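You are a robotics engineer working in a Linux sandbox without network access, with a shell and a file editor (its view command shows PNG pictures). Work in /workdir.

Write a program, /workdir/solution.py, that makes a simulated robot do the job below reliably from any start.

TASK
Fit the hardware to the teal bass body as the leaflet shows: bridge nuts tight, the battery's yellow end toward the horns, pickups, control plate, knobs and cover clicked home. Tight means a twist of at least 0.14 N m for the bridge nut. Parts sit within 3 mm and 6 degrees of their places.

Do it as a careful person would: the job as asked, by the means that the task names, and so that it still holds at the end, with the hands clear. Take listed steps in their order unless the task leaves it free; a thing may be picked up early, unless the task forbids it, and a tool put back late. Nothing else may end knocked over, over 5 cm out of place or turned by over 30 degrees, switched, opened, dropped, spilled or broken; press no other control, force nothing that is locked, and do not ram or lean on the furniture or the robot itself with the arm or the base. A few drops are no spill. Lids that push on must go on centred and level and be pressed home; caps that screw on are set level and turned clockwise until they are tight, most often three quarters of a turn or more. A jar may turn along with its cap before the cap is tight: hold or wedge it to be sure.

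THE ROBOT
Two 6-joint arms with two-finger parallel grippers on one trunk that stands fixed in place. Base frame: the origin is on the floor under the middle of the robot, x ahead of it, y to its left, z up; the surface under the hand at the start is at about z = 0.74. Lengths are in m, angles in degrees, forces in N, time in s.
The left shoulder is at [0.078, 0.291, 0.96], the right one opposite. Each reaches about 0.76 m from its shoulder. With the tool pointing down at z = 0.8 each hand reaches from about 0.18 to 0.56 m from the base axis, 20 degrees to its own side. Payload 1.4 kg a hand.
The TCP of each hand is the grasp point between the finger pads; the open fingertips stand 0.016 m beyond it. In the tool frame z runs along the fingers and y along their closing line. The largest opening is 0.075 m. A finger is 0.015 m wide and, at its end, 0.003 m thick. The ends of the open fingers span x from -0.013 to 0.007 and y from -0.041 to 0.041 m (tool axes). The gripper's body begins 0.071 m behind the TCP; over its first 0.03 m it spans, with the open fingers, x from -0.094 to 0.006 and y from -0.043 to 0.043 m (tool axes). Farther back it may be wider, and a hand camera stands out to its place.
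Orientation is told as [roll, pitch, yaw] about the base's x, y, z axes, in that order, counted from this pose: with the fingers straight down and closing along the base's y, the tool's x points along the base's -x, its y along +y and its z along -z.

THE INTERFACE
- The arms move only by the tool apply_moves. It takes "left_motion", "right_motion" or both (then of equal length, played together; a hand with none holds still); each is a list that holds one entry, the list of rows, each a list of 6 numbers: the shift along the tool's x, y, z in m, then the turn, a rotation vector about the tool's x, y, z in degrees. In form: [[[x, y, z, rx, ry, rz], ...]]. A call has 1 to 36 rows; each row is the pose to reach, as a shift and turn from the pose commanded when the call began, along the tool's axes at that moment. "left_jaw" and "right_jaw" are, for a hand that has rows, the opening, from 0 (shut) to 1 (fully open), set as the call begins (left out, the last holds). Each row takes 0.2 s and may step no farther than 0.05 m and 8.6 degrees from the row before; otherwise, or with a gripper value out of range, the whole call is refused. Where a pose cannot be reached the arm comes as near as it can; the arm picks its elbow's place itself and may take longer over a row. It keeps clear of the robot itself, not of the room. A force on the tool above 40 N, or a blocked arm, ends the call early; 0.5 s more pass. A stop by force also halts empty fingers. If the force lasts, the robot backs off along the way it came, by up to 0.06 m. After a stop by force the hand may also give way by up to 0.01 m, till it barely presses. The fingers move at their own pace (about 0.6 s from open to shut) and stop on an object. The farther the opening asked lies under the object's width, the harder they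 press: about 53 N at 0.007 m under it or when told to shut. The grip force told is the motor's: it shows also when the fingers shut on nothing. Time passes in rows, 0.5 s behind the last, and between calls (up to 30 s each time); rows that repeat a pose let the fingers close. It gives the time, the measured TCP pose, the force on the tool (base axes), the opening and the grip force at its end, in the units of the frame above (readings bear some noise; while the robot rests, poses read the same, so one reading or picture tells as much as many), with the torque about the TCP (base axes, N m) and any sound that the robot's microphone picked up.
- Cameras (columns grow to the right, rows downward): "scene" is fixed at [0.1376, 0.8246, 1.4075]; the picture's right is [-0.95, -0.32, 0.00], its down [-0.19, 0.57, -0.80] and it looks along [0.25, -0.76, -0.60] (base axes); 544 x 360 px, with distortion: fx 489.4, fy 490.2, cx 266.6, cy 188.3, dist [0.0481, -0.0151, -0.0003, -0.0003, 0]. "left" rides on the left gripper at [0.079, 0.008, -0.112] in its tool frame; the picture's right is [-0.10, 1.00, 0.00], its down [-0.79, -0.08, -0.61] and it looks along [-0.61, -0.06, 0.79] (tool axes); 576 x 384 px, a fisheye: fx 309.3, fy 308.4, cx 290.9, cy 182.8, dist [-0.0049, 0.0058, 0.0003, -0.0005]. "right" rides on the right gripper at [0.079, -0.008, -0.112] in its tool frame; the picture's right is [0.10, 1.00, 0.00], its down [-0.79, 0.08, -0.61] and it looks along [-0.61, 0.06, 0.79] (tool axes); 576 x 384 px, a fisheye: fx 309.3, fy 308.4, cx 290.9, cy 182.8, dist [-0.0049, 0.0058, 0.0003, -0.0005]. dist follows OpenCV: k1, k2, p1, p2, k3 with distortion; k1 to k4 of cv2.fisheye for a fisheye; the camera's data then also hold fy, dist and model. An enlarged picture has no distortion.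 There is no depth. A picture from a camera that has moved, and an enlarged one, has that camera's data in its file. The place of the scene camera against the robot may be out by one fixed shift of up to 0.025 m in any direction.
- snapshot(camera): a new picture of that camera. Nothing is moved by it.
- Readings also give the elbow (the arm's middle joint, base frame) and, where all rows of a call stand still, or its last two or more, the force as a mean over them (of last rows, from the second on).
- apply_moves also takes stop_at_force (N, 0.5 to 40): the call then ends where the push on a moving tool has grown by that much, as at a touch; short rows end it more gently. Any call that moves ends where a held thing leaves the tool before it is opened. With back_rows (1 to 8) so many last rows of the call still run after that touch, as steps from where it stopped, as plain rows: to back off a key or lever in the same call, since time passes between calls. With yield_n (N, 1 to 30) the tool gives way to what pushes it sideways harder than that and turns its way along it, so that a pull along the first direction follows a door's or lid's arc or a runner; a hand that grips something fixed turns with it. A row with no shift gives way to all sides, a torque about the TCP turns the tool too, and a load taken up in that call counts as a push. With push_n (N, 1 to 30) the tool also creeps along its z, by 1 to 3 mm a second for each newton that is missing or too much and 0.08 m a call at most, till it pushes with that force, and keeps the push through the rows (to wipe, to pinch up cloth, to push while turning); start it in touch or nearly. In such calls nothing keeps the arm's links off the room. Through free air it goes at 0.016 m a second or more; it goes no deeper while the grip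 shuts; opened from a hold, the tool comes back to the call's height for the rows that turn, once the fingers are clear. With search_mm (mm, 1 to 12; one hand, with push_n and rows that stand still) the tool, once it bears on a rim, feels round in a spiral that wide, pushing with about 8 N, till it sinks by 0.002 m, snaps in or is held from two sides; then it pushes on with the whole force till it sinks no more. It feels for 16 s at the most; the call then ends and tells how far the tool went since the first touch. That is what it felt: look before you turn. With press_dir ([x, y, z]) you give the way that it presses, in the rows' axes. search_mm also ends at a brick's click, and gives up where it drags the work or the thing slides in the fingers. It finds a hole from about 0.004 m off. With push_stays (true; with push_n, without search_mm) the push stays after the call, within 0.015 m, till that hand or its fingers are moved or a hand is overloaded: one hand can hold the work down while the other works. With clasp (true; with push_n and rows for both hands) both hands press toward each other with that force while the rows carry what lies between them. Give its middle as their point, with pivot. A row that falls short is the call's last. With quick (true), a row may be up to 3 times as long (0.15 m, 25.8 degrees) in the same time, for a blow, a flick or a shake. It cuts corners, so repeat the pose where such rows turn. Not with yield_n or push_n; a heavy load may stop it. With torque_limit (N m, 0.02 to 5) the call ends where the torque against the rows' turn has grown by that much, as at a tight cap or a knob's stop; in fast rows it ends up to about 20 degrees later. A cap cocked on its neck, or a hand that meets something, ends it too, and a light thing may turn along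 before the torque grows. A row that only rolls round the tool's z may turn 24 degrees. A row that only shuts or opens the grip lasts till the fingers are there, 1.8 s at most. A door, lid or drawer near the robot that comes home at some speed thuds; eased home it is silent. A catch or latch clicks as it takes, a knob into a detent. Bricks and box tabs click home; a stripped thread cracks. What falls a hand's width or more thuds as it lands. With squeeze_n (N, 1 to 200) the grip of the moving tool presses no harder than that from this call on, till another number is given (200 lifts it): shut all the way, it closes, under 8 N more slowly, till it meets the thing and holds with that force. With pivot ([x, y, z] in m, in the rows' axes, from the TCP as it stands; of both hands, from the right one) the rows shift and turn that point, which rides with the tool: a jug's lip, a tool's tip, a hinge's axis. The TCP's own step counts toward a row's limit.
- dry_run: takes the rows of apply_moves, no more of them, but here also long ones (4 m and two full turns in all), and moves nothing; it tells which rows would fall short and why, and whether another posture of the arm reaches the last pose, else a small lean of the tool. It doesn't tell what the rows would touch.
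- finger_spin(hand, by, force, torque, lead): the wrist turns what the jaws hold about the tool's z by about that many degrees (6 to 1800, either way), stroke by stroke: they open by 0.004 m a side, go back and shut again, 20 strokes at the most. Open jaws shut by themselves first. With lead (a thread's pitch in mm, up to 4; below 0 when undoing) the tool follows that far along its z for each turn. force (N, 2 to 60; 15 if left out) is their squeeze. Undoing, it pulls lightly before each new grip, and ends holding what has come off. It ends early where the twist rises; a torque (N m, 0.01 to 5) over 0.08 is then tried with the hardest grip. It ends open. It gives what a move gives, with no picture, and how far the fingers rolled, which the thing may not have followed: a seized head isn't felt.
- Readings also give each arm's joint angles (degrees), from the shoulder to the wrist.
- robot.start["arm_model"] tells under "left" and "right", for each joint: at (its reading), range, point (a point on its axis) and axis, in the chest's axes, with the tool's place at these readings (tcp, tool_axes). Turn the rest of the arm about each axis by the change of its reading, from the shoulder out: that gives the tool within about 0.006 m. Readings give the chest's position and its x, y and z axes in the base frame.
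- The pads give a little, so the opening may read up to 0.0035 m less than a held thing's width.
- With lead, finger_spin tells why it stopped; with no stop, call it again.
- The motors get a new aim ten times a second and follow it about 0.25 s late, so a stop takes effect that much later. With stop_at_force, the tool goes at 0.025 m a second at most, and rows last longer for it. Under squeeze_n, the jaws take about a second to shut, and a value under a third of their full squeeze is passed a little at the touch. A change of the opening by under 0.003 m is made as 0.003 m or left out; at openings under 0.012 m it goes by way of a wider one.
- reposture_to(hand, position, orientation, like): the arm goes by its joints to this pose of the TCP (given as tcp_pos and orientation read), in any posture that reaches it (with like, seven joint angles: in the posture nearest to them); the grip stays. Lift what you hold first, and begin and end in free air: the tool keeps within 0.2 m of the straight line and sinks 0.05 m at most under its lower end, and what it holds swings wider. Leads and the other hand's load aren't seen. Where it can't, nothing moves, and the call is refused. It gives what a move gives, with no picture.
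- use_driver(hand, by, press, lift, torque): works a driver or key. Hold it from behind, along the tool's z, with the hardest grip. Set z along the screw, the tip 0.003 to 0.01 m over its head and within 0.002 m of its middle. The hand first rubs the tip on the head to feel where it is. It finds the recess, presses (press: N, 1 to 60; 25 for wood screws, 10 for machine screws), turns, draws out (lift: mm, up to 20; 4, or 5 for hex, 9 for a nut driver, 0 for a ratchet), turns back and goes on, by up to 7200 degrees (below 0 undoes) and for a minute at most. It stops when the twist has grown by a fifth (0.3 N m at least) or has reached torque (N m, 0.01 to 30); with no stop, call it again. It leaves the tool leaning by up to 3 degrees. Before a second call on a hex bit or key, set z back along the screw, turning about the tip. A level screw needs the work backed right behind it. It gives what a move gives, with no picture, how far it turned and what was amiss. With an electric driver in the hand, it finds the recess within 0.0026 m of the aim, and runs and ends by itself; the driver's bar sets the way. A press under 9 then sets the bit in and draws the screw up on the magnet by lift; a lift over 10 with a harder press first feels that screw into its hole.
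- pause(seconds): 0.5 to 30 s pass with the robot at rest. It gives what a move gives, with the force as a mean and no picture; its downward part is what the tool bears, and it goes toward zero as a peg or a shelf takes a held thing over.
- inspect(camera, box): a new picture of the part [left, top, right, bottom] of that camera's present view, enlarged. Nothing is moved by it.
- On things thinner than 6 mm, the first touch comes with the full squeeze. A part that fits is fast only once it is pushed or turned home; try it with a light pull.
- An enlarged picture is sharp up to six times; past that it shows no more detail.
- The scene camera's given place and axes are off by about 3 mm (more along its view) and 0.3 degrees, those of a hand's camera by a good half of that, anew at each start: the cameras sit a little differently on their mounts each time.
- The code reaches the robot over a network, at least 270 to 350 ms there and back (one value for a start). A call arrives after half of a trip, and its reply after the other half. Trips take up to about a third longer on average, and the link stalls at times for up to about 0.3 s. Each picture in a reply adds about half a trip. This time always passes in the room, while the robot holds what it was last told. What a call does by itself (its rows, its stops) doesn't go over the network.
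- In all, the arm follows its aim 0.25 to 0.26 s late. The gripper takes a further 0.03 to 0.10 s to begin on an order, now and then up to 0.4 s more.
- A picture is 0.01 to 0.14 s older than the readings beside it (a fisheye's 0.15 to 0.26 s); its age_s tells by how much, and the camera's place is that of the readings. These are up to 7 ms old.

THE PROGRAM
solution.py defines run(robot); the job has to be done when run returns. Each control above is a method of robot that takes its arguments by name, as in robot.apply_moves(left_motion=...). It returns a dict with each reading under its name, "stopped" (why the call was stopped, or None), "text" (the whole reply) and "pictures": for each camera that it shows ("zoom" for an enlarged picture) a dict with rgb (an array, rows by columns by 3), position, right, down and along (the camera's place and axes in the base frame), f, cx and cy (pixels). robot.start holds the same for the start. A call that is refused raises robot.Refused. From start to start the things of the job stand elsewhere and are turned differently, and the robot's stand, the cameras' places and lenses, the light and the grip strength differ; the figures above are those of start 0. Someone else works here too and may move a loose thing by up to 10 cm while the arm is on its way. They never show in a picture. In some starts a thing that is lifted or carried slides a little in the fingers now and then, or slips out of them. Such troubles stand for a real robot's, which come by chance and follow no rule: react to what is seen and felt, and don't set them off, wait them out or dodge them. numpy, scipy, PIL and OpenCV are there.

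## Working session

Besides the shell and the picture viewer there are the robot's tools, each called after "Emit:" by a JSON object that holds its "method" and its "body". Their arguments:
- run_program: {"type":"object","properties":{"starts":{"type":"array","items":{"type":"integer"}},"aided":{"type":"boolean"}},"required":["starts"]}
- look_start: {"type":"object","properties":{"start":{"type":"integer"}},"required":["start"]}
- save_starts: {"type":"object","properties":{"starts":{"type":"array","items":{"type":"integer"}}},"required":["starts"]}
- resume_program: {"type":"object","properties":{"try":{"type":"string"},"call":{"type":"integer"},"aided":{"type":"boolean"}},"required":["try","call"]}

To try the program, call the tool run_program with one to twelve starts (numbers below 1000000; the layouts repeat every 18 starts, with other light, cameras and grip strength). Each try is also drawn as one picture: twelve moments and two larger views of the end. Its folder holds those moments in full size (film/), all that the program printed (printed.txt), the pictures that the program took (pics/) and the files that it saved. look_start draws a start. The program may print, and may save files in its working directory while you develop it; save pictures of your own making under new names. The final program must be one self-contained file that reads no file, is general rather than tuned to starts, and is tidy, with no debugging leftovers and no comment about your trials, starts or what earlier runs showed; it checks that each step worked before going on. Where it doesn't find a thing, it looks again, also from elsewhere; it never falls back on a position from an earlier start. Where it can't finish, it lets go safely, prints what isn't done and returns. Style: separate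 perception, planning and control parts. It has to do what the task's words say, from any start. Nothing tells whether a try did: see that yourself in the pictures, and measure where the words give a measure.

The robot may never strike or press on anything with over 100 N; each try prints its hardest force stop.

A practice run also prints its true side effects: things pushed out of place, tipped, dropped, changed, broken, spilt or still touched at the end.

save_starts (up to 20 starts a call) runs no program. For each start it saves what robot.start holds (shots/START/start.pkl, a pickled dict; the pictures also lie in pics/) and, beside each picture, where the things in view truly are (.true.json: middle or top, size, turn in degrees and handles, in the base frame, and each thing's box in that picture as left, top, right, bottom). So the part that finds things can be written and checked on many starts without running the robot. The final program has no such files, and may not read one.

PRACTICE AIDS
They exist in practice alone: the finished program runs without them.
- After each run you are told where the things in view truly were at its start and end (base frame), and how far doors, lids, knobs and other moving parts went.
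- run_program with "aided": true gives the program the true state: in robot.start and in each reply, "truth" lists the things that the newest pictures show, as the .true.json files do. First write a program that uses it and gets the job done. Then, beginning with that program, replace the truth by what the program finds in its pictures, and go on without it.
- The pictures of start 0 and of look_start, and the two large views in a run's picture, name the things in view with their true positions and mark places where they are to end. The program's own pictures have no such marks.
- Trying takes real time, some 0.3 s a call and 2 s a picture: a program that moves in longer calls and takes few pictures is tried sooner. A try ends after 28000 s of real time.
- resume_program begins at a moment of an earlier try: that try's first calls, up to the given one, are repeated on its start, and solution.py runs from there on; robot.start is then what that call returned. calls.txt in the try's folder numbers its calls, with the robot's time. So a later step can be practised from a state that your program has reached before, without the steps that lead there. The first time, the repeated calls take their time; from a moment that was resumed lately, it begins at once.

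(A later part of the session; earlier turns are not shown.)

View /tmp/a.png

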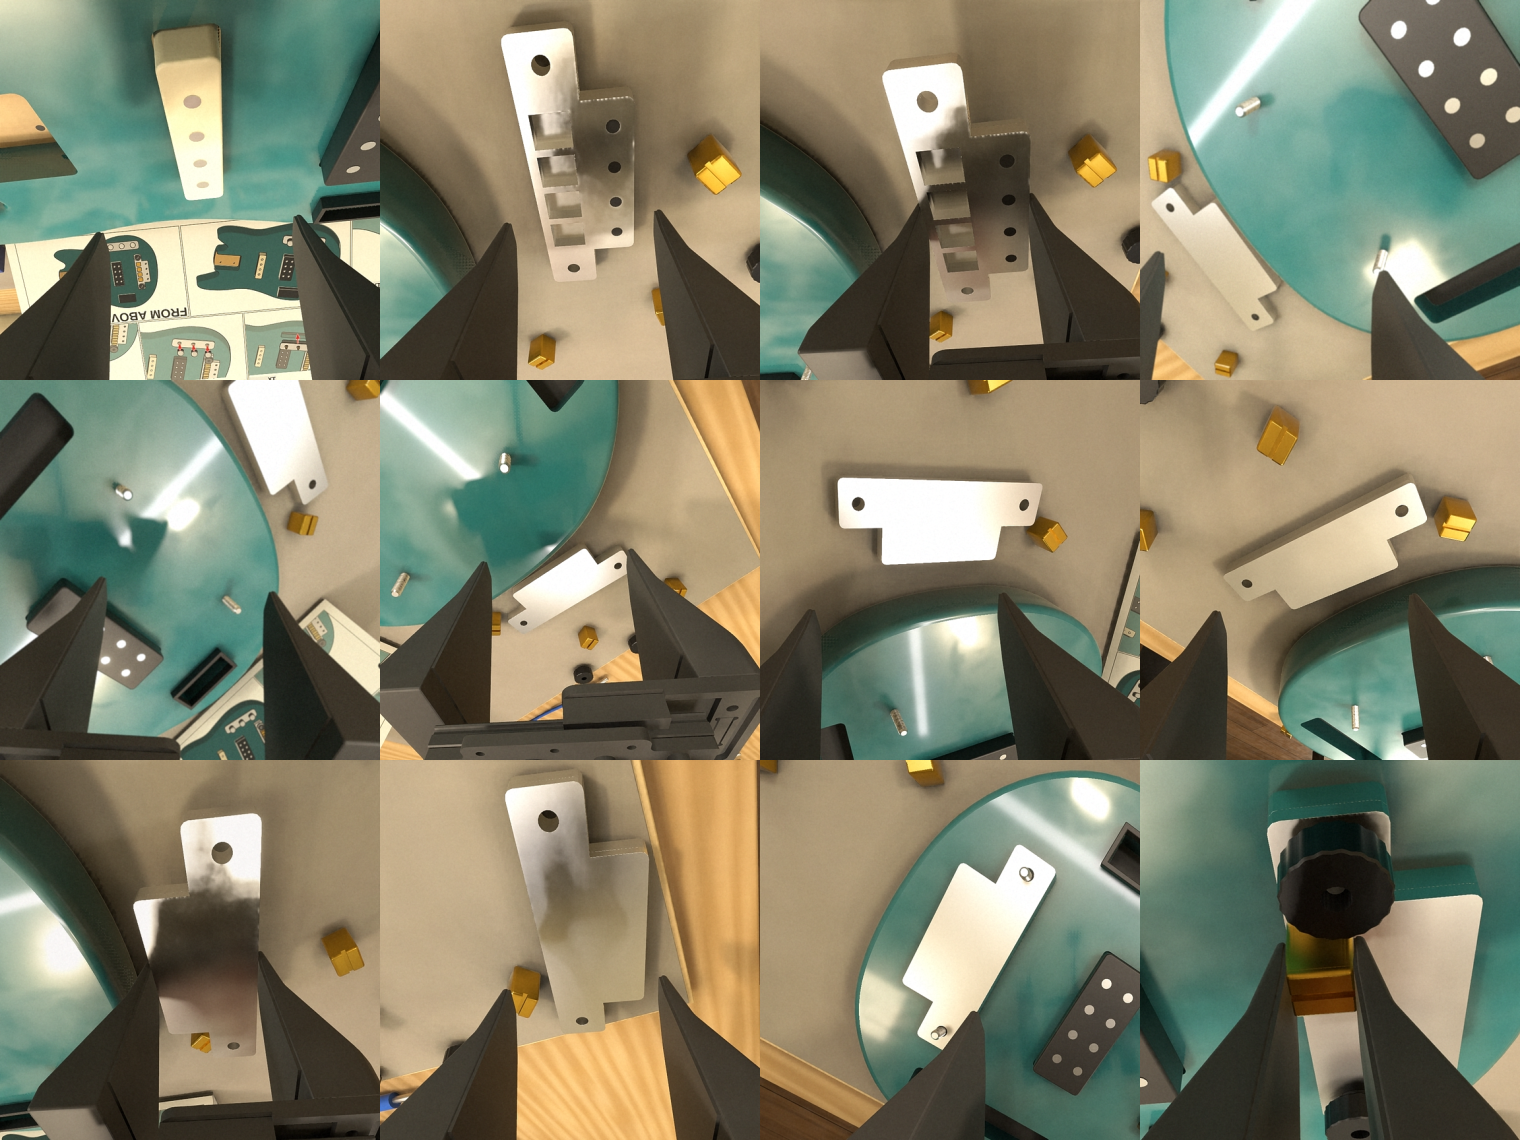

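```bash
cd /workdir; ls runs/054_start158/pics | grep png | sort -n | awk '{printf "%s ",$0}' | sed 's/.png//g; s/_zoom/z/g; s/_left/L/g; s/_right/R/g' | cut -c700-2100; echo; ls runs/054_start152/pics | grep png | sort -n | awk '{printf "%s ",$0}' | sed 's/.png//g; s/_zoom/z/g; s/_left/L/g; s/_right/R/g' | cut -c700-1500; cat dev/mo2.py; grep -v "apply_moves$\|inspect$\|snapshot$" runs/054_start158/calls.txt | head
```

```text
 684z 685L 688z 694z 703R 708z 709L 711z 712L 714z 715L 718z 727z 730z 741R 745z 746L 748z 749L 751z 752L 754z 765z 768z 780R 784z 785L 788z 789L 792z 793L 796z 806z 810z 821R 825z 826L 829z 830L 833z 834L 838z 850z 851L 854z 855L 858z 859L 861z 869z 871z 880z 888z 890z 897z 903z 905z 912z 918z 925z 936R 941z 942L 944z 945L 948z 955z 957z 962z 968z 974z 985R 989z 990L 992z 993L 997z 1002z 1004z 1011z 1017z 1019z 1025z 1031z 1038z 1050R 1054z 1055L 1059z 1060L 1063z 1069z 1071z 1076z 1082z 1089z 1096z 1103z 1110z 1117z 1124z 1132z 1139z 1145z 1147L 1149L 1151L 1154R 1156z 1158z 1159R 1162z 1163R 1166z 1181z 1182R 1185z 1186R 1190z 1197z 1199z 1207z 1214z 1216z 1227z 1235z 1237z 1242z 1246z 1254z 1262z 1264z 1266z 1268z 1270z 1276R 1279z 1280L 1282z 1283L 1285z 1286L 1288z 1289L 1292z 1297z 1299z 1306z 1313z 1316z 1325z 1332z 1334z 1339z 1344z 1351z 1359z 1361z 1363z 1365z 1371R 1374z 1375L 1377z 1378L 1381z 1382L 1384z 1385L 1387L 1390L 1392L 1395R 1397z 1399z 1401z 1404z 1406z 1407L 1409z 1410L 1414z 1420z 1422z 1427z 1432z 1439z 1445z 1451z 1453z 1455z 1457z 1459z 1461z 1465z 1466R 1468z 1469R 1472z 1478z 1481z 1485z 1491z 1497z 1512z 1515z 1516R 1519z 1520R 1524z 1530z 1532z 1536z 1541z 1548z 1561z 1563z 1564R 1566z 1567R 1570z 1577z 1579z 1583z 1589z 1596z 1607z 1609z 1610R 1613z 1614R 1617z 1618R 1621z 1628z 1630z 1634z 1639z 1645z 1657z 1659z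 1660R 1662z 1663R 1667z 1673z 1

 696z 703z 709z 711z 713z 724z 726z 727L 730z 731L 734z 742z 745z 752z 757z 764z 771z 778z 784z 788z 789R 792z 793R 796z 797R 799z 818z 819R 822z 823R 827z 833z 836z 844z 851z 853z 859z 865z 872z 880z 884L 886L 888z 891z 892L 894z 895L 898z 905z 907z 915z 922z 924z 929z 934z 941z 948z 956z 962z 964z 966z 968z 974R 976z 977R 980z 981R 984z 985R 987z 988R 994z 1000z 1002z 1008z 1014z 1021z 1028z 1035z 1042z 1049z 1056z 1063z 1071z 1077z 1084z 1091z 1098z 1105z 1112z 1119z 1126z 1133z 1140z 1148z 1153z 1164R 1166z 1167R 1169z 1170R 1172z 1173R 1178z 1192z 1194L 1196z 1197L 1200z 1206z 1208z 1215z 1219z 1226z 1232z 1234z 1236z 1238z 1240z 1242z 1244z 1246z 1250z 1251R 1253z 1254R 1256z 1257R 1260z 1270z 1273z 1281z 1288z 1290z 1294z 1299z 1313z 1315z 1316R 1318z 1319R 1322z 1323R 1326z 1332z 13
import sys,glob,cv2,numpy as np
fs=[f for p in sys.argv[3:] for f in sorted(glob.glob(p))];n=int(sys.argv[1]);s=int(sys.argv[2])
ims=[]
for f in fs:
    i=cv2.imread(f);k=s/max(i.shape[:2]);i=cv2.resize(i,None,fx=k,fy=k,interpolation=cv2.INTER_AREA);o=np.zeros((s,s,3),np.uint8);o[:i.shape[0],:i.shape[1]]=i[:s,:s];ims.append(o)
while len(ims)%n: ims.append(ims[0]*0)
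cv2.imwrite('/tmp/a.png',np.vstack([np.hstack(ims[i:i+n]) for i in range(0,len(ims),n)]));print(len(fs))
149 447.6 s dry_run
151 450.2 s dry_run
196 531.1 s dry_run
198 533.7 s dry_run
1435 3185.0 s dry_run
1437 3187.4 s dry_run
1480 3266.8 s dry_run
1482 3269.3 s dry_run
1527 3344.9 s dry_run
1529 3347.5 s dry_run
```

```bash
cd /workdir && ls && ls dev src && wc -l src/*.py && cmp solution.py dev/final_v2.py && echo same
```

```text
__pycache__
dev
pics
runs
shots
solution.py
src
start0
dev:
__pycache__
ak0.py
ak1.py
askew.pkl
ba1.py
ba2.py
ba3.py
ba4.py
build.py
ca.py
ca2.py
cam.py
cb1.py
cb2.py
cu.py
cv1.py
d_base.py
d_cover.py
d_log.py
d_run.py
d_survey.py
d_x1.py
d_x2.py
d_x3.py
d_x4.py
d_x5.py
d_x6.py
d_x7.py
d_x7b.py
d_x8.py
d_xlib.py
e2.py
e3.py
e4.py
ed.py
edge.py
fg.py
fg2.py
final_v1.py
final_v2.py
g1.py
hops.py
kc1.py
kc2.py
kc3.py
kc4.py
kc5.py
kc6.py
kc7.py
kc8.py
kc9.py
kd1.py
kd2.py
kd3.py
kd4.py
kd5.py
kin.py
lib.py
lk1.py
m1.py
m2.py
m3.py
m4.py
m5.py
mo.py
mo2.py
mont.py
names.py
nc1.py
nc2.py
nf.py
off.py
pf.py
pl.py
pl1.py
pl2.py
pl3.py
pl4.py
pl5.py
pl6.py
pl7.py
pl8.py
pl9.py
pm.py
pn1.py
r1.py
rec1.py
rec2.py
s1.py
s10.py
s11.py
s12.py
s2.py
s3.py
s4.py
s5.py
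s6.py
s7.py
s8.py
s9.py
sh.sh
sm1.py
sp1.py
sp2.py
sp3.py
src_053
st.py
states
t1.py
t2.py
t3.py
t4.py
t5.py
t6.py
t7.py
t8.py
t9.py
util.py
vv1.py
vv2.py
vv3.py
vv4.py

src:
00_head.py
10_geometry.py
20_arm.py
30_shapes.py
40_models.py
44_parts.py
50_views.py
54_body.py
56_recognise.py
57_spot.py
60_terrain.py
64_grasps.py
70_control.py
76_bench.py
80_handling.py
90_job.py
    35 src/00_head.py
    97 src/10_geometry.py
    92 src/20_arm.py
   189 src/30_shapes.py
    81 src/40_models.py
   177 src/44_parts.py
   249 src/50_views.py
   237 src/54_body.py
   288 src/56_recognise.py
   195 src/57_spot.py
   256 src/60_terrain.py
   421 src/64_grasps.py
   221 src/70_control.py
   362 src/76_bench.py
   521 src/80_handling.py
    81 src/90_job.py
  3502 total
same
```

```bash
cd /workdir && cat src/44_parts.py src/56_recognise.py
```

```text
@dataclass(eq=False)
class Kind:
    """One sort of hardware. Its frame stands at the middle of its underside when it is fitted.

    seats: its places in the body's frame (x, y, z in mm).
    entry: how far above its seat it begins to enter (mm).
    let_go: how far above its seat it is far enough in to be let go (mm).
    grips: the ways to hold it, each a closing line, a width and points between the pads (mm).
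    faces: its directions that can point up when it lies at rest.
    twins: the turns that leave it looking the same.
    aliases: the turns about its middle that only the marks on its top tell apart.
    caught: how far below the rim it is surely on its way in (mm).
    beside: the side on which it can be set on the rim, if pictures tell too little of its height.
    clicks: whether it has to be pressed until it clicks.
    host: the part on which it sits, if that is not the body.
    """
    name: str
    shape: Shape
    seats: list
    entry: float
    let_go: float
    grips: list
    faces: list
    twins: np.ndarray
    round: bool = False
    aliases: np.ndarray = field(default_factory=lambda: turns(1))
    caught: float = 3.5
    beside: np.ndarray = None
    clicks: bool = False
    host: "Kind" = None

    @cached_property
    def size(self):
        return np.linalg.norm(np.ptp(self.shape.hull, axis=0))

    @cached_property
    def middle(self):
        return (self.shape.hull.min(0) + self.shape.hull.max(0)) / 2

    @cached_property
    def core(self):
        """Points well within the part."""
        return (self.shape.skin + self.middle) / 2

    def turn_between(self, poses, pose):
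        """By how many degrees poses differ from another one, as far as that can be told."""
        if self.round:
            return angle(poses[..., :3, 2], pose[:3, 2])
        trace = np.einsum("...ij,tij->...t", poses[..., :3, :3], (pose @ self.twins)[:, :3, :3])
        return np.degrees(np.arccos(np.clip((trace.max(-1) - 1) / 2, -1, 1)))

    def seat(self, number, height=0.0):
        return shift(np.array(self.seats[number], float) * MM + height * Z)


def turns(count):
    return turn(Z, np.arange(count) * 360 / count)


def spots(diameter, xs, ys, height, material, weight):
    return [Mark(layers(circle(diameter, x, y, 12), height), material, weight)
            for x in xs for y in ys]


def underside(diameter, material):
    return Mark(layers(circle(diameter, sides=12)[::-1], 0), material, normal=(0, 0, -1))


def pickup(name, length, material, poles, x):
    core = layers(rounded(length - 2.6, 87.5, 2.3), 1.3, 30.8)
    shape = Shape([Solid(core, material, 1.3)],
                  spots(6, poles, STRINGS, 32.4, "spot" if material == "black" else "any", 0.7),
                  creases=0.3 if material == "black" else 0.2)
    grips = [(X, length, [(0, y, z) for y, z in ((0, 16), (0, 25), (22, 16), (22, 24))]),
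             (Z, 32, [(0, y, 16) for y in (0, 22)])]
    return Kind(name, shape, [(x, 0, -20)], 20, 6, grips, [Z, -Z, X, Y], turns(2),
                aliases=turn(Y, [0, 180]), clicks=True)


STRINGS = (-28.5, -9.5, 9.5, 28.5)
SHAFTS = (-40, 0, 40)

WIDE_PICKUP = pickup("wide pickup", 36, "black", (-8, 8), -55.5)
SLIM_PICKUP = pickup("slim pickup", 20, "cream", (0,), 24.5)
BRIDGE = Kind(
    "bridge",
    Shape([Solid(layers(rounded(26, 130, 3.2), 0, 11), "chrome"),
           Solid(layers(rounded(35, 80, 3.2, -17.5), 0, 11), "chrome")],
          spots(7, (0,), (-54, 54), 11, "black", 2) + spots(5.8, (-26,), STRINGS, 11, "black", 2)
          + [Mark(layers(rounded(17, 15.5, 0, 0, y), 11), weight=0.5) for y in STRINGS]),
    [(-135.5, 0, 0)], STUD_HEIGHT, 3, [(X, 48, [(-11, 0, 6.5), (-11, 0, 8)])], [Z], turns(1))
NUT = Kind(
    "bridge nut",
    Shape([Solid(layers(circle(23.7), 4.2, 13.8), "black"),
           Solid(layers(circle(13.8), 0, 4.2), "black")],
          spots(6.6, (0,), (0,), 14, "any", 1.5) + [underside(d, "any") for d in (8.3, 13.4)],
          step=1, creases=1),
    [(x, y, 11) for x, y in STUDS], STUD_HEIGHT - 11, 0,
    [(Y, 23.7, [(0, 0, 9), (0, 0, 6)]), (Z, 13.8, [(0, 0, 6.9)])], [Z, -Z, X], turns(24),
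    round=True, caught=2, beside=Y, host=BRIDGE)
SADDLE = Kind(
    "saddle",
    Shape([Solid(brick(15.8, 14.35, 0, 20, 0.8), "brass", 0.8)],
          [Mark(layers(rounded(14.2, 2.3), 20))], step=1, creases=0.15),
    [(-135.5, y, 4) for y in STRINGS], 7, 3,
    [(X, 15.8, [(0, 0, 10), (0, 0, 14)]), (Y, 14.35, [(0, 0, 10)]), (Z, 20, [(0, 0, 10)])],
    [Z, -Z, X, Y], turns(2), aliases=turn(Y, [0, 0, 180, 180]) @ turn(Z, [0, 90, 0, 90]),
    caught=2.4, beside=X, host=BRIDGE)
SADDLE_CORE = Shape([Solid(brick(6, 14.35, 0, 20))], step=20)
PLATE = Kind(
    "control plate",
    Shape([Solid(layers(rounded(122, 29.8, 7.7), 19.6, 22.2), "chrome"),
           Solid(layers(rounded(108, 22, 4.5), 0, 19.6), "steel")]
          + [Solid(layers(circle(10.5, x, 0, 12), 22.2, 24.3), "chrome") for x in SHAFTS]
          + [Solid(layers(circle(5.8, x, 0, 12), 24.3, 36.1), "brass") for x in SHAFTS]),
    [(-85.5, -100, -19.6)], 19.6, 8,
    [(Y, 29.8, [(0, 0, 21)]), (X, 45.8, [(20, 0, 30)]), (Z, 22.2, [(20, 0, 11.1)])],
    [Z, unit([0, 19.6, 3.9])], turns(2), clicks=True)
KNOB = Kind(
    "knob",
    Shape([Solid(layers(circle(19.1), 0, 12.3), "black"),
           Solid(np.vstack([layers(circle(19.05), 12.3, 15.4), layers(circle(15.8), 17.1),
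                            layers(circle(11), 18.5), layers(circle(4), 19)]), "chrome")],
          [underside(7.4, "any")], step=1),
    [(-85.5 + x, -100, 5) for x in SHAFTS], 11.5, 6,
    [(Y, 19, [(0, 0, 8)]), (Z, 19, [(0, 0, 9.5)])], [Z, -Z, X], turns(24), round=True,
    caught=5, beside=Y, clicks=True, host=PLATE)
BATTERY = Kind(
    "battery",
    Shape([Solid(brick(33.5, 17, 0, 26, 0.7, -7.25), "blue", 0.7),
           Solid(brick(11.8, 17, 0, 26, 0.7, 15.4), "yellow", 0.7)]
          + [Solid([(x, y, z + dz) for y, dz in circle(7, sides=12) for x in (21.3, 24)], "chrome")
             for z in (6.75, 19.25)], step=1.5),
    [(*BOX, -20)], 28, 18,
    [(Y, 17, [(-1, 0, z) for z in (5, 13, 21)]), (X, 48, [(0, 0, 19.25), (0, 0, 6.75)]),
     (Z, 26, [(-1, 0, 13)])],
    [Z, Y, X], np.array([np.eye(4), shift(0, 0, 0.026) @ turn(X, 180)]), caught=5, beside=Y)
COVER = Kind(
    "battery cover",
    Shape([Solid(brick(63, 31.5, 0, 8), "black"),
           Solid(brick(63.2, 31.7, 8, 12.1, 1.1), "black", 1.1)],
          [Mark(layers(rounded(57.3, 25.9)[::-1], 0), normal=(0, 0, -1))], step=1.5),
    [(*BOX, 0)], 8, 4,
    [(line, width, [(0, 0, z) for z in (3, 6, 9)]) for line, width in ((Y, 31.5), (X, 63))],
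    [Z, -Z, Y], turns(2), clicks=True)

LEAFLET_ORDER = (WIDE_PICKUP, SLIM_PICKUP, BRIDGE, NUT, SADDLE, PLATE, KNOB, BATTERY, COVER)


@dataclass(eq=False)
class Part:
    """One piece of hardware, its pose in the base frame and how well pictures bore that out.

    Once it is put in, it has a seat's number; it is fast when it has clicked or is tight, and
    home when it has also been seen at its right height.
    """
    kind: Kind
    pose: np.ndarray
    support: float = 1.0
    studied: bool = False
    number: int = None
    fast: bool = False
    home: bool = False

    @property
    def centre(self):
        return apply(self.pose, self.kind.middle)

    @property
    def hull(self):
        return apply(self.pose, self.kind.shape.hull)

    def covers(self, points, margin):
        """Whether any of these points lies in the part or within so far of it."""
        return (self.kind.shape.depth(apply(inverse(self.pose), points)) > -margin).any()


# ======================================================================================
# Perception: telling which part lies where, and how
# ======================================================================================

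class EdgeMap:
    """A picture spread over a level, as the strength of its edges in twelve directions."""

    BINS = 12

    def __init__(self, view, centre, half, cell):
        self.view, self.centre, self.cell = view, centre, cell
        self.half = int(half / cell)
        run = np.arange(-self.half, self.half + 1) * cell
        points = centre + np.stack(np.meshgrid(run, run, [0], indexing="ij"), -1)[:, :, 0]
        pixels = view.project(points)
        octave = int(np.clip(np.log2(1.5 * cell * view.scale(centre)), 0, 3))
        image = sample(view.smooth(octave), pixels)
        self.shown = (((pixels > 3) & (pixels < view.size - 4)).all(-1)
                      & (sample(view.clear().astype(np.float32), pixels) > 0.9))
        dx, dy = np.gradient(image, axis=(0, 1))
        xx, yy, xy = (dx * dx).mean(2), (dy * dy).mean(2), (dx * dy).mean(2)
        size, direction = np.sqrt(xx + yy), 0.5 * np.arctan2(2 * xy, xx - yy)
        strength = size ** 2 / (size ** 2 + (1.2 + 0.03 * image.mean(2)) ** 2)
        cells = np.stack(np.indices(size.shape)[::-1], -1)
        across = np.stack([np.sin(direction), np.cos(direction)], -1)
        strength *= self.shown & (size >= np.maximum(sample(size, cells + across),
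                                                     sample(size, cells - across)))
        self.layers = []
        for k in range(self.BINS):
            layer = (strength * np.cos(direction - k * np.pi / self.BINS) ** 8).astype(np.float32)
            for radius, share in ((3, 0.85), (3, 0.6)):
                layer = np.maximum(layer, share * cv2.dilate(layer, np.ones((radius, radius))))
            self.layers.append(np.where(self.shown, layer - 0.35, 0))
        self.layers = np.array(self.layers, np.float32)

    def best_shift(self, shape, pose, span):
        """The best score of the shape within so far of this pose, and the shift that has it."""
        eye = self.view.eye
        edges = shape.edges(apply(inverse(pose), eye))
        edges = edges[slice(None, None, max(1, len(edges.weight) // 90))]
        points = apply(pose, np.vstack([edges.points, edges.points + 1e-4 * edges.along]))
        flat = eye + (points - eye) * (self.centre[2] - eye[2]) / (points[:, 2:] - eye[2])
        flat, ahead = ((flat - self.centre)[:, :2] / self.cell + self.half).reshape(2, -1, 2)
        bins = np.round((heading(ahead - flat) + 90) / 180 * self.BINS).astype(int) % self.BINS
        reach, side = int(span / self.cell), 2 * self.half + 1
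        steps = np.arange(-reach, reach + 1)
        row, column = np.clip(np.round(flat).astype(int), reach, side - 1 - reach).T
        windows = np.lib.stride_tricks.sliding_window_view(self.layers, (len(steps),) * 2, (1, 2))
        score = np.tensordot(edges.weight / edges.weight.sum(),
                             windows[bins, row - reach, column - reach], 1)
        i, j = np.unravel_index(score.argmax(), score.shape)
        return score[i, j], np.array([steps[i], steps[j], 0]) * self.cell


@cache
def attitudes(kind, leaning):
    """Ways in which a part can lie: on its faces or, if it may lean, also tipped from them."""
    ups = np.array(kind.faces)
    if leaning:
        tips = turn(Z, np.arange(0, 360, 90)) @ turn(X, 24)
        ups = np.vstack([ups] + [(swing(Z, up) @ tips)[:, :3, 2] for up in ups])
    if kind.round:
        tilts = np.arange(0, 181, 22.5) if leaning else angle(ups, Z)
        ups = turn(Y, np.unique(tilts))[:, :3, 2]
    step = np.clip(0.35 / kind.shape.reach, 5, 15)
    found = np.zeros((0, 4, 4))
    for pose in np.vstack([turn(Z, np.arange(0, 360, step)) @ swing(up, Z) for up in ups]):
        if (kind.turn_between(found, pose) > 3).all():
            found = np.concatenate([found, pose[None]])
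    return found


def lay_down(kind, attitude, place):
    """The pose of a part that lies in this attitude with its middle over a point of the ground."""
    lowest = apply(attitude, kind.shape.hull - kind.middle)[:, 2].min()
    return shift(place - lowest * Z) @ attitude @ shift(-kind.middle)


def grounded(kind, pose):
    """This pose, moved up or down onto the table, the mat or the body if it is that near to one."""
    levels = np.array([TABLE_TOP, MAT_TOP, HOLLOW_FLOOR, BODY_TOP])
    drops = apply(pose, kind.shape.hull)[:, 2].min() - levels
    drop = min(drops, key=abs)
    return shift(0, 0, -drop) @ pose if abs(drop) < 0.005 or drops[0] < 0 else pose


def scan_poses(maps, kind, choices, span, ground, count, apart):
    """The best of these attitudes, so many degrees apart, each as a pose for every edge map."""
    tries = []
    for attitude in choices:
        pose = lay_down(kind, attitude, ground * Z)
        middle, total, poses = apply(pose, kind.middle), 0.0, []
        for edges in maps:
            ray = edges.centre - edges.view.eye
            on_ray = edges.centre + ray * (middle[2] - edges.centre[2]) / ray[2]
            aimed = shift(on_ray - middle) @ pose
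            score, move = edges.best_shift(kind.shape, aimed, span)
            total += score / len(maps)
            poses.append(shift(move) @ aimed)
        tries.append((total, poses))
    best = []
    for _, poses in sorted(tries, key=lambda entry: -entry[0]):
        if all(kind.turn_between(poses[0], other[0]) > apart for other in best):
            best.append(poses)
        if len(best) == count:
            break
    return best


def fit_views(kind, poses, views, prior, blockers):
    """Fit a part to views whose places are each a little off, from its pose in each of them.

    Returns the common pose, how sure that is, and each view's own fit.
    """
    pivot = np.mean([apply(pose, kind.middle) for pose in poses], 0)
    guess = shift(pivot) @ spin(poses[0]) @ shift(-kind.middle)
    play, degrees = np.linalg.inv(doubt(1.5, 0.3)), np.repeat([1, 180 / np.pi], 3)
    for spans in ((3, 2), (1.5, 1)):
        total, pull, centres = prior.copy(), np.zeros(6), []
        for view, start in zip(views, poses):
            fit = fit_shape(kind.shape, guess, [view], prior, spans, pivot, blockers, start)
            own = twist(shift(-pivot) @ fit.pose @ inverse(guess) @ shift(pivot)) / degrees
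            damping = np.linalg.inv(np.eye(6) + fit.information @ play)
            total += damping @ fit.information
            pull += damping @ (fit.information + prior) @ own
            centres.append(apply(fit.pose, kind.middle))
        move = np.linalg.solve(total, pull) * degrees
        common = shift(pivot) @ untwist(move) @ shift(-pivot) @ guess
        poses = [shift(centre) @ spin(common) @ shift(-kind.middle) for centre in centres]
    fits = [fit_shape(kind.shape, pose, [view], doubt(1, 0.7), (1, 0.8), apply(pose, kind.middle),
                      blockers) for view, pose in zip(views, poses)]
    return common, total, fits


def tones(view, points, octave=0):
    """Brightness, warmth and greenness (logarithms) with which these points show."""
    red, green, blue = np.moveaxis(np.log(sample(view.smooth(octave), view.project(points)) + 4),
                                   -1, 0)
    return (red + green + blue) / 3, red - blue, green - (red + blue) / 2


# The brightness against the ground, the warmth and the greenness that each material can show.
TONES = {"black": ((-3, -0.12), (-0.35, 0.8), (-0.07, 0.16)),
         "cream": ((-0.45, 1.2), (-0.2, 0.4), (0.005, 0.11)),
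         "brass": ((-2, 1.5), (0.3, 3), (0.12, 1)), "yellow": ((-2, 1), (0.3, 3), (0.12, 1)),
         "blue": ((-2, 0.5), (-1.5, -0.25), (-0.35, -0.06)),
         "chrome": ((-1, 1.5), (-0.4, 0.8), (-0.1, 0.13)),
         "steel": ((-1, 1), (-0.35, 0.5), (-0.08, 0.08))}


def colour_match(view, kind, pose, blockers, floor=0.0):
    """The share of a part's faces that show their material's colour, the worst counting most."""
    points, owner = kind.shape.faces(apply(inverse(pose), view.eye))
    points = apply(pose, points)
    ring = apply(pose, kind.middle) + layers(circle(kind.size + 0.016), -0.01)
    ring[:, 2] = ring[:, 2].clip(floor)
    shown, ring = view.shows(points, 3, blockers), ring[view.shows(ring, 3, blockers)]
    if shown.sum() < 8 or not len(ring):
        return 0.0
    light, warm, _ = tones(view, ring)
    seen = np.array(tones(view, points[shown])).T - [np.median(light + 0.6 * (warm < -0.3)), 0, 0]
    materials = np.array([solid.material for solid in kind.shape.solids])[owner[shown]]
    limits = np.array([TONES[material] for material in materials])
    right = ((seen > limits[..., 0]) & (seen < limits[..., 1])).all(1)
    return min((right[materials == m].sum() + 1) / ((materials == m).sum() + 1) for m in materials)


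def markedness(view, kind, pose):
    """How plainly the top shows its marks: above zero if they are there, below if it is blank."""
    lines = MM * np.vstack([np.linspace(mark.points, np.roll(mark.points, 1, 0), 12).reshape(-1, 3)
                            for mark in kind.shape.marks])
    facing = unit(apply(inverse(pose), view.eye) - lines.mean(0))[2]
    if facing < 0.25:
        return 0.0
    half = np.ptp(kind.shape.hull, axis=0)[:2] / 2 - (1.5 + 0.5 / facing) * MM
    grid = np.stack(np.meshgrid(*(np.arange(-h, h, 0.3 * MM) for h in half), lines[:1, 2],
                                indexing="ij"), -1)[:, :, 0]
    if view.shows(apply(pose, lines)).mean() < 0.9:
        return 0.0
    patch = np.log(sample(view.smooth(0), view.project(apply(pose, grid))) + 10)
    slope = np.gradient(cv2.GaussianBlur(patch, (0, 0), 1.2), axis=1)
    busy = ((slope - cv2.GaussianBlur(slope, (0, 0), 6)) ** 2).sum(2) + 1e-9
    near = cKDTree(lines).query(grid)[0] < MM
    ratio = busy[near].mean() / busy[~near & near.any(1)[:, None]].mean()
    return np.clip(np.log(ratio) - 0.8, -0.8, 1.2)


@dataclass(eq=False)
class Finding:
    """A part as some views show it. Evidence is the length of edge (m) that speaks for it."""
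    kind: Kind
    pose: np.ndarray
    views: list
    poses: list
    support: float
    colour: float
    evidence: float
    sureness: float = np.inf

    @property
    def credible(self):
        return self.support > 0.45 and self.colour > 0.4 and self.evidence > 0.45 * self.kind.size

    def settle_alias(self):
        """Of the poses with the same outline, take the one that puts the marks where they are."""
        middle = self.kind.middle
        aliases = shift(middle) @ self.kind.aliases @ shift(-middle)
        if len(aliases) > 1:
            scores = np.array([sum(markedness(view, self.kind, pose @ alias)
                                   for view, pose in zip(self.views, self.poses))
                               for alias in aliases])
            best = np.argmax(scores + 0.1 * (np.arange(len(scores)) == 0))
            upright = aliases[:, 2, 2] * aliases[best, 2, 2] > 0
            self.sureness = scores[best] - scores[~upright].max()
            self.pose = self.pose @ aliases[best]
            self.poses = [pose @ aliases[best] for pose in self.poses]


def weigh(kind, poses, views, prior, terrain, top):
    """Fit a part, and judge the result; it should rest on the terrain, at that level at most."""
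    blockers = [(terrain, np.eye(4), 0.0)]
    pose, _, fits = fit_views(kind, poses, views, prior, blockers)
    length = sum(fit.length for fit in fits)
    borne = sum(fit.length * fit.support for fit in fits)
    colour = max(colour_match(view, kind, fit.pose, blockers) for view, fit in zip(views, fits))
    hull = apply(pose, kind.shape.hull)
    grounds = np.minimum(terrain.height(hull, 0.004), top)
    afloat = max((hull[:, 2] - grounds).min(), TABLE_TOP - hull[:, 2].min(), 0)
    core = apply(pose, kind.core)
    buried = ((core[:, 2] > top) & (core[:, 2] < terrain.height(core))).mean()
    likely = min(1, 0.3 + colour) / (1 + (afloat / 0.012) ** 4 + (buried / 0.4) ** 4)
    return Finding(kind, pose, views, [fit.pose for fit in fits],
                   min(fit.support for fit in fits), colour,
                   likely * (borne - 0.3 * length) / len(views))


NUDGES = turn(np.array(list(product((-7, 0, 7), repeat=3))))
TIPS = np.vstack([turn(axis, np.arange(-90, 91, 10)) for axis in (X, Y)])


def edge_maps(kind, views, point, level, span):
    return [EdgeMap(view, view.ground(view.project(point), level), span + 0.62 * kind.size + 0.01,
                    max(0.55 * MM, kind.size / 110)) for view in views]


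def recognise_askew(kind, views, seat, terrain):
    """The pose in which a part that is stuck in the mouth of a seat best explains the views."""
    span, rim = 0.004 + kind.size / 6, seat[2, 3] + kind.entry * MM
    point = np.r_[seat[:2, 3], rim + 0.005]
    maps, prior = edge_maps(kind, views, point, point[2], span), doubt((10, 10, 8), 7)

    def best_of(choices, count, apart):
        return max((weigh(kind, poses, views, prior, terrain, rim) for ground in (seat[2, 3], rim)
                    for poses in scan_poses(maps, kind, choices, span, ground, count, apart)),
                   key=lambda finding: finding.evidence)

    tipped = best_of(spin(seat) @ TIPS, 6, 12)
    best = max(tipped, best_of(NUDGES @ spin(tipped.pose), 2, 5), key=lambda f: f.evidence)
    best.settle_alias()
    return best


def recognise(kind, views, point, span, terrain):
    """The pose near a point in which a part of this kind best explains the views."""
    top = BODY_TOP if point[2] > BODY_TOP - 0.005 else MAT_TOP
    if max(top, HOLLOW_FLOOR - MM) < terrain.height(point) < point[2]:
        top = terrain.height(point)
    grounds = terrain.height(point + layers(circle(kind.size / 2 + 2 * span, sides=8), 0))
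    grounds = np.clip(grounds, TABLE_TOP if top == MAT_TOP else top, top)
    ground, even = (grounds.min() + grounds.max()) / 2, grounds.min() > top - 0.002
    maps = edge_maps(kind, views, point, ground + 0.012, span)

    def best_of(choices, count, apart, rotation):
        prior = doubt((10, 10, 3 if even else 6), rotation)
        return max((weigh(kind, poses, views, prior, terrain, top)
                    for poses in scan_poses(maps, kind, choices, span, ground, count, apart)),
                   key=lambda finding: finding.evidence)

    best = best_of(attitudes(kind, False), 4, 12, (1, 1, 8))
    if best.support < (0.5 if even else 0.72) and best.colour > 0.15:
        leaning = best_of(attitudes(kind, True), 5, 25, 12)
        nudged = best_of(NUDGES @ spin(leaning.pose), 3, 5, 6)
        best = max(best, leaning, nudged, key=lambda f: f.evidence * (1 if f is best else 0.9))
    best.settle_alias()
    best.pose = grounded(kind, best.pose)
    return best
```

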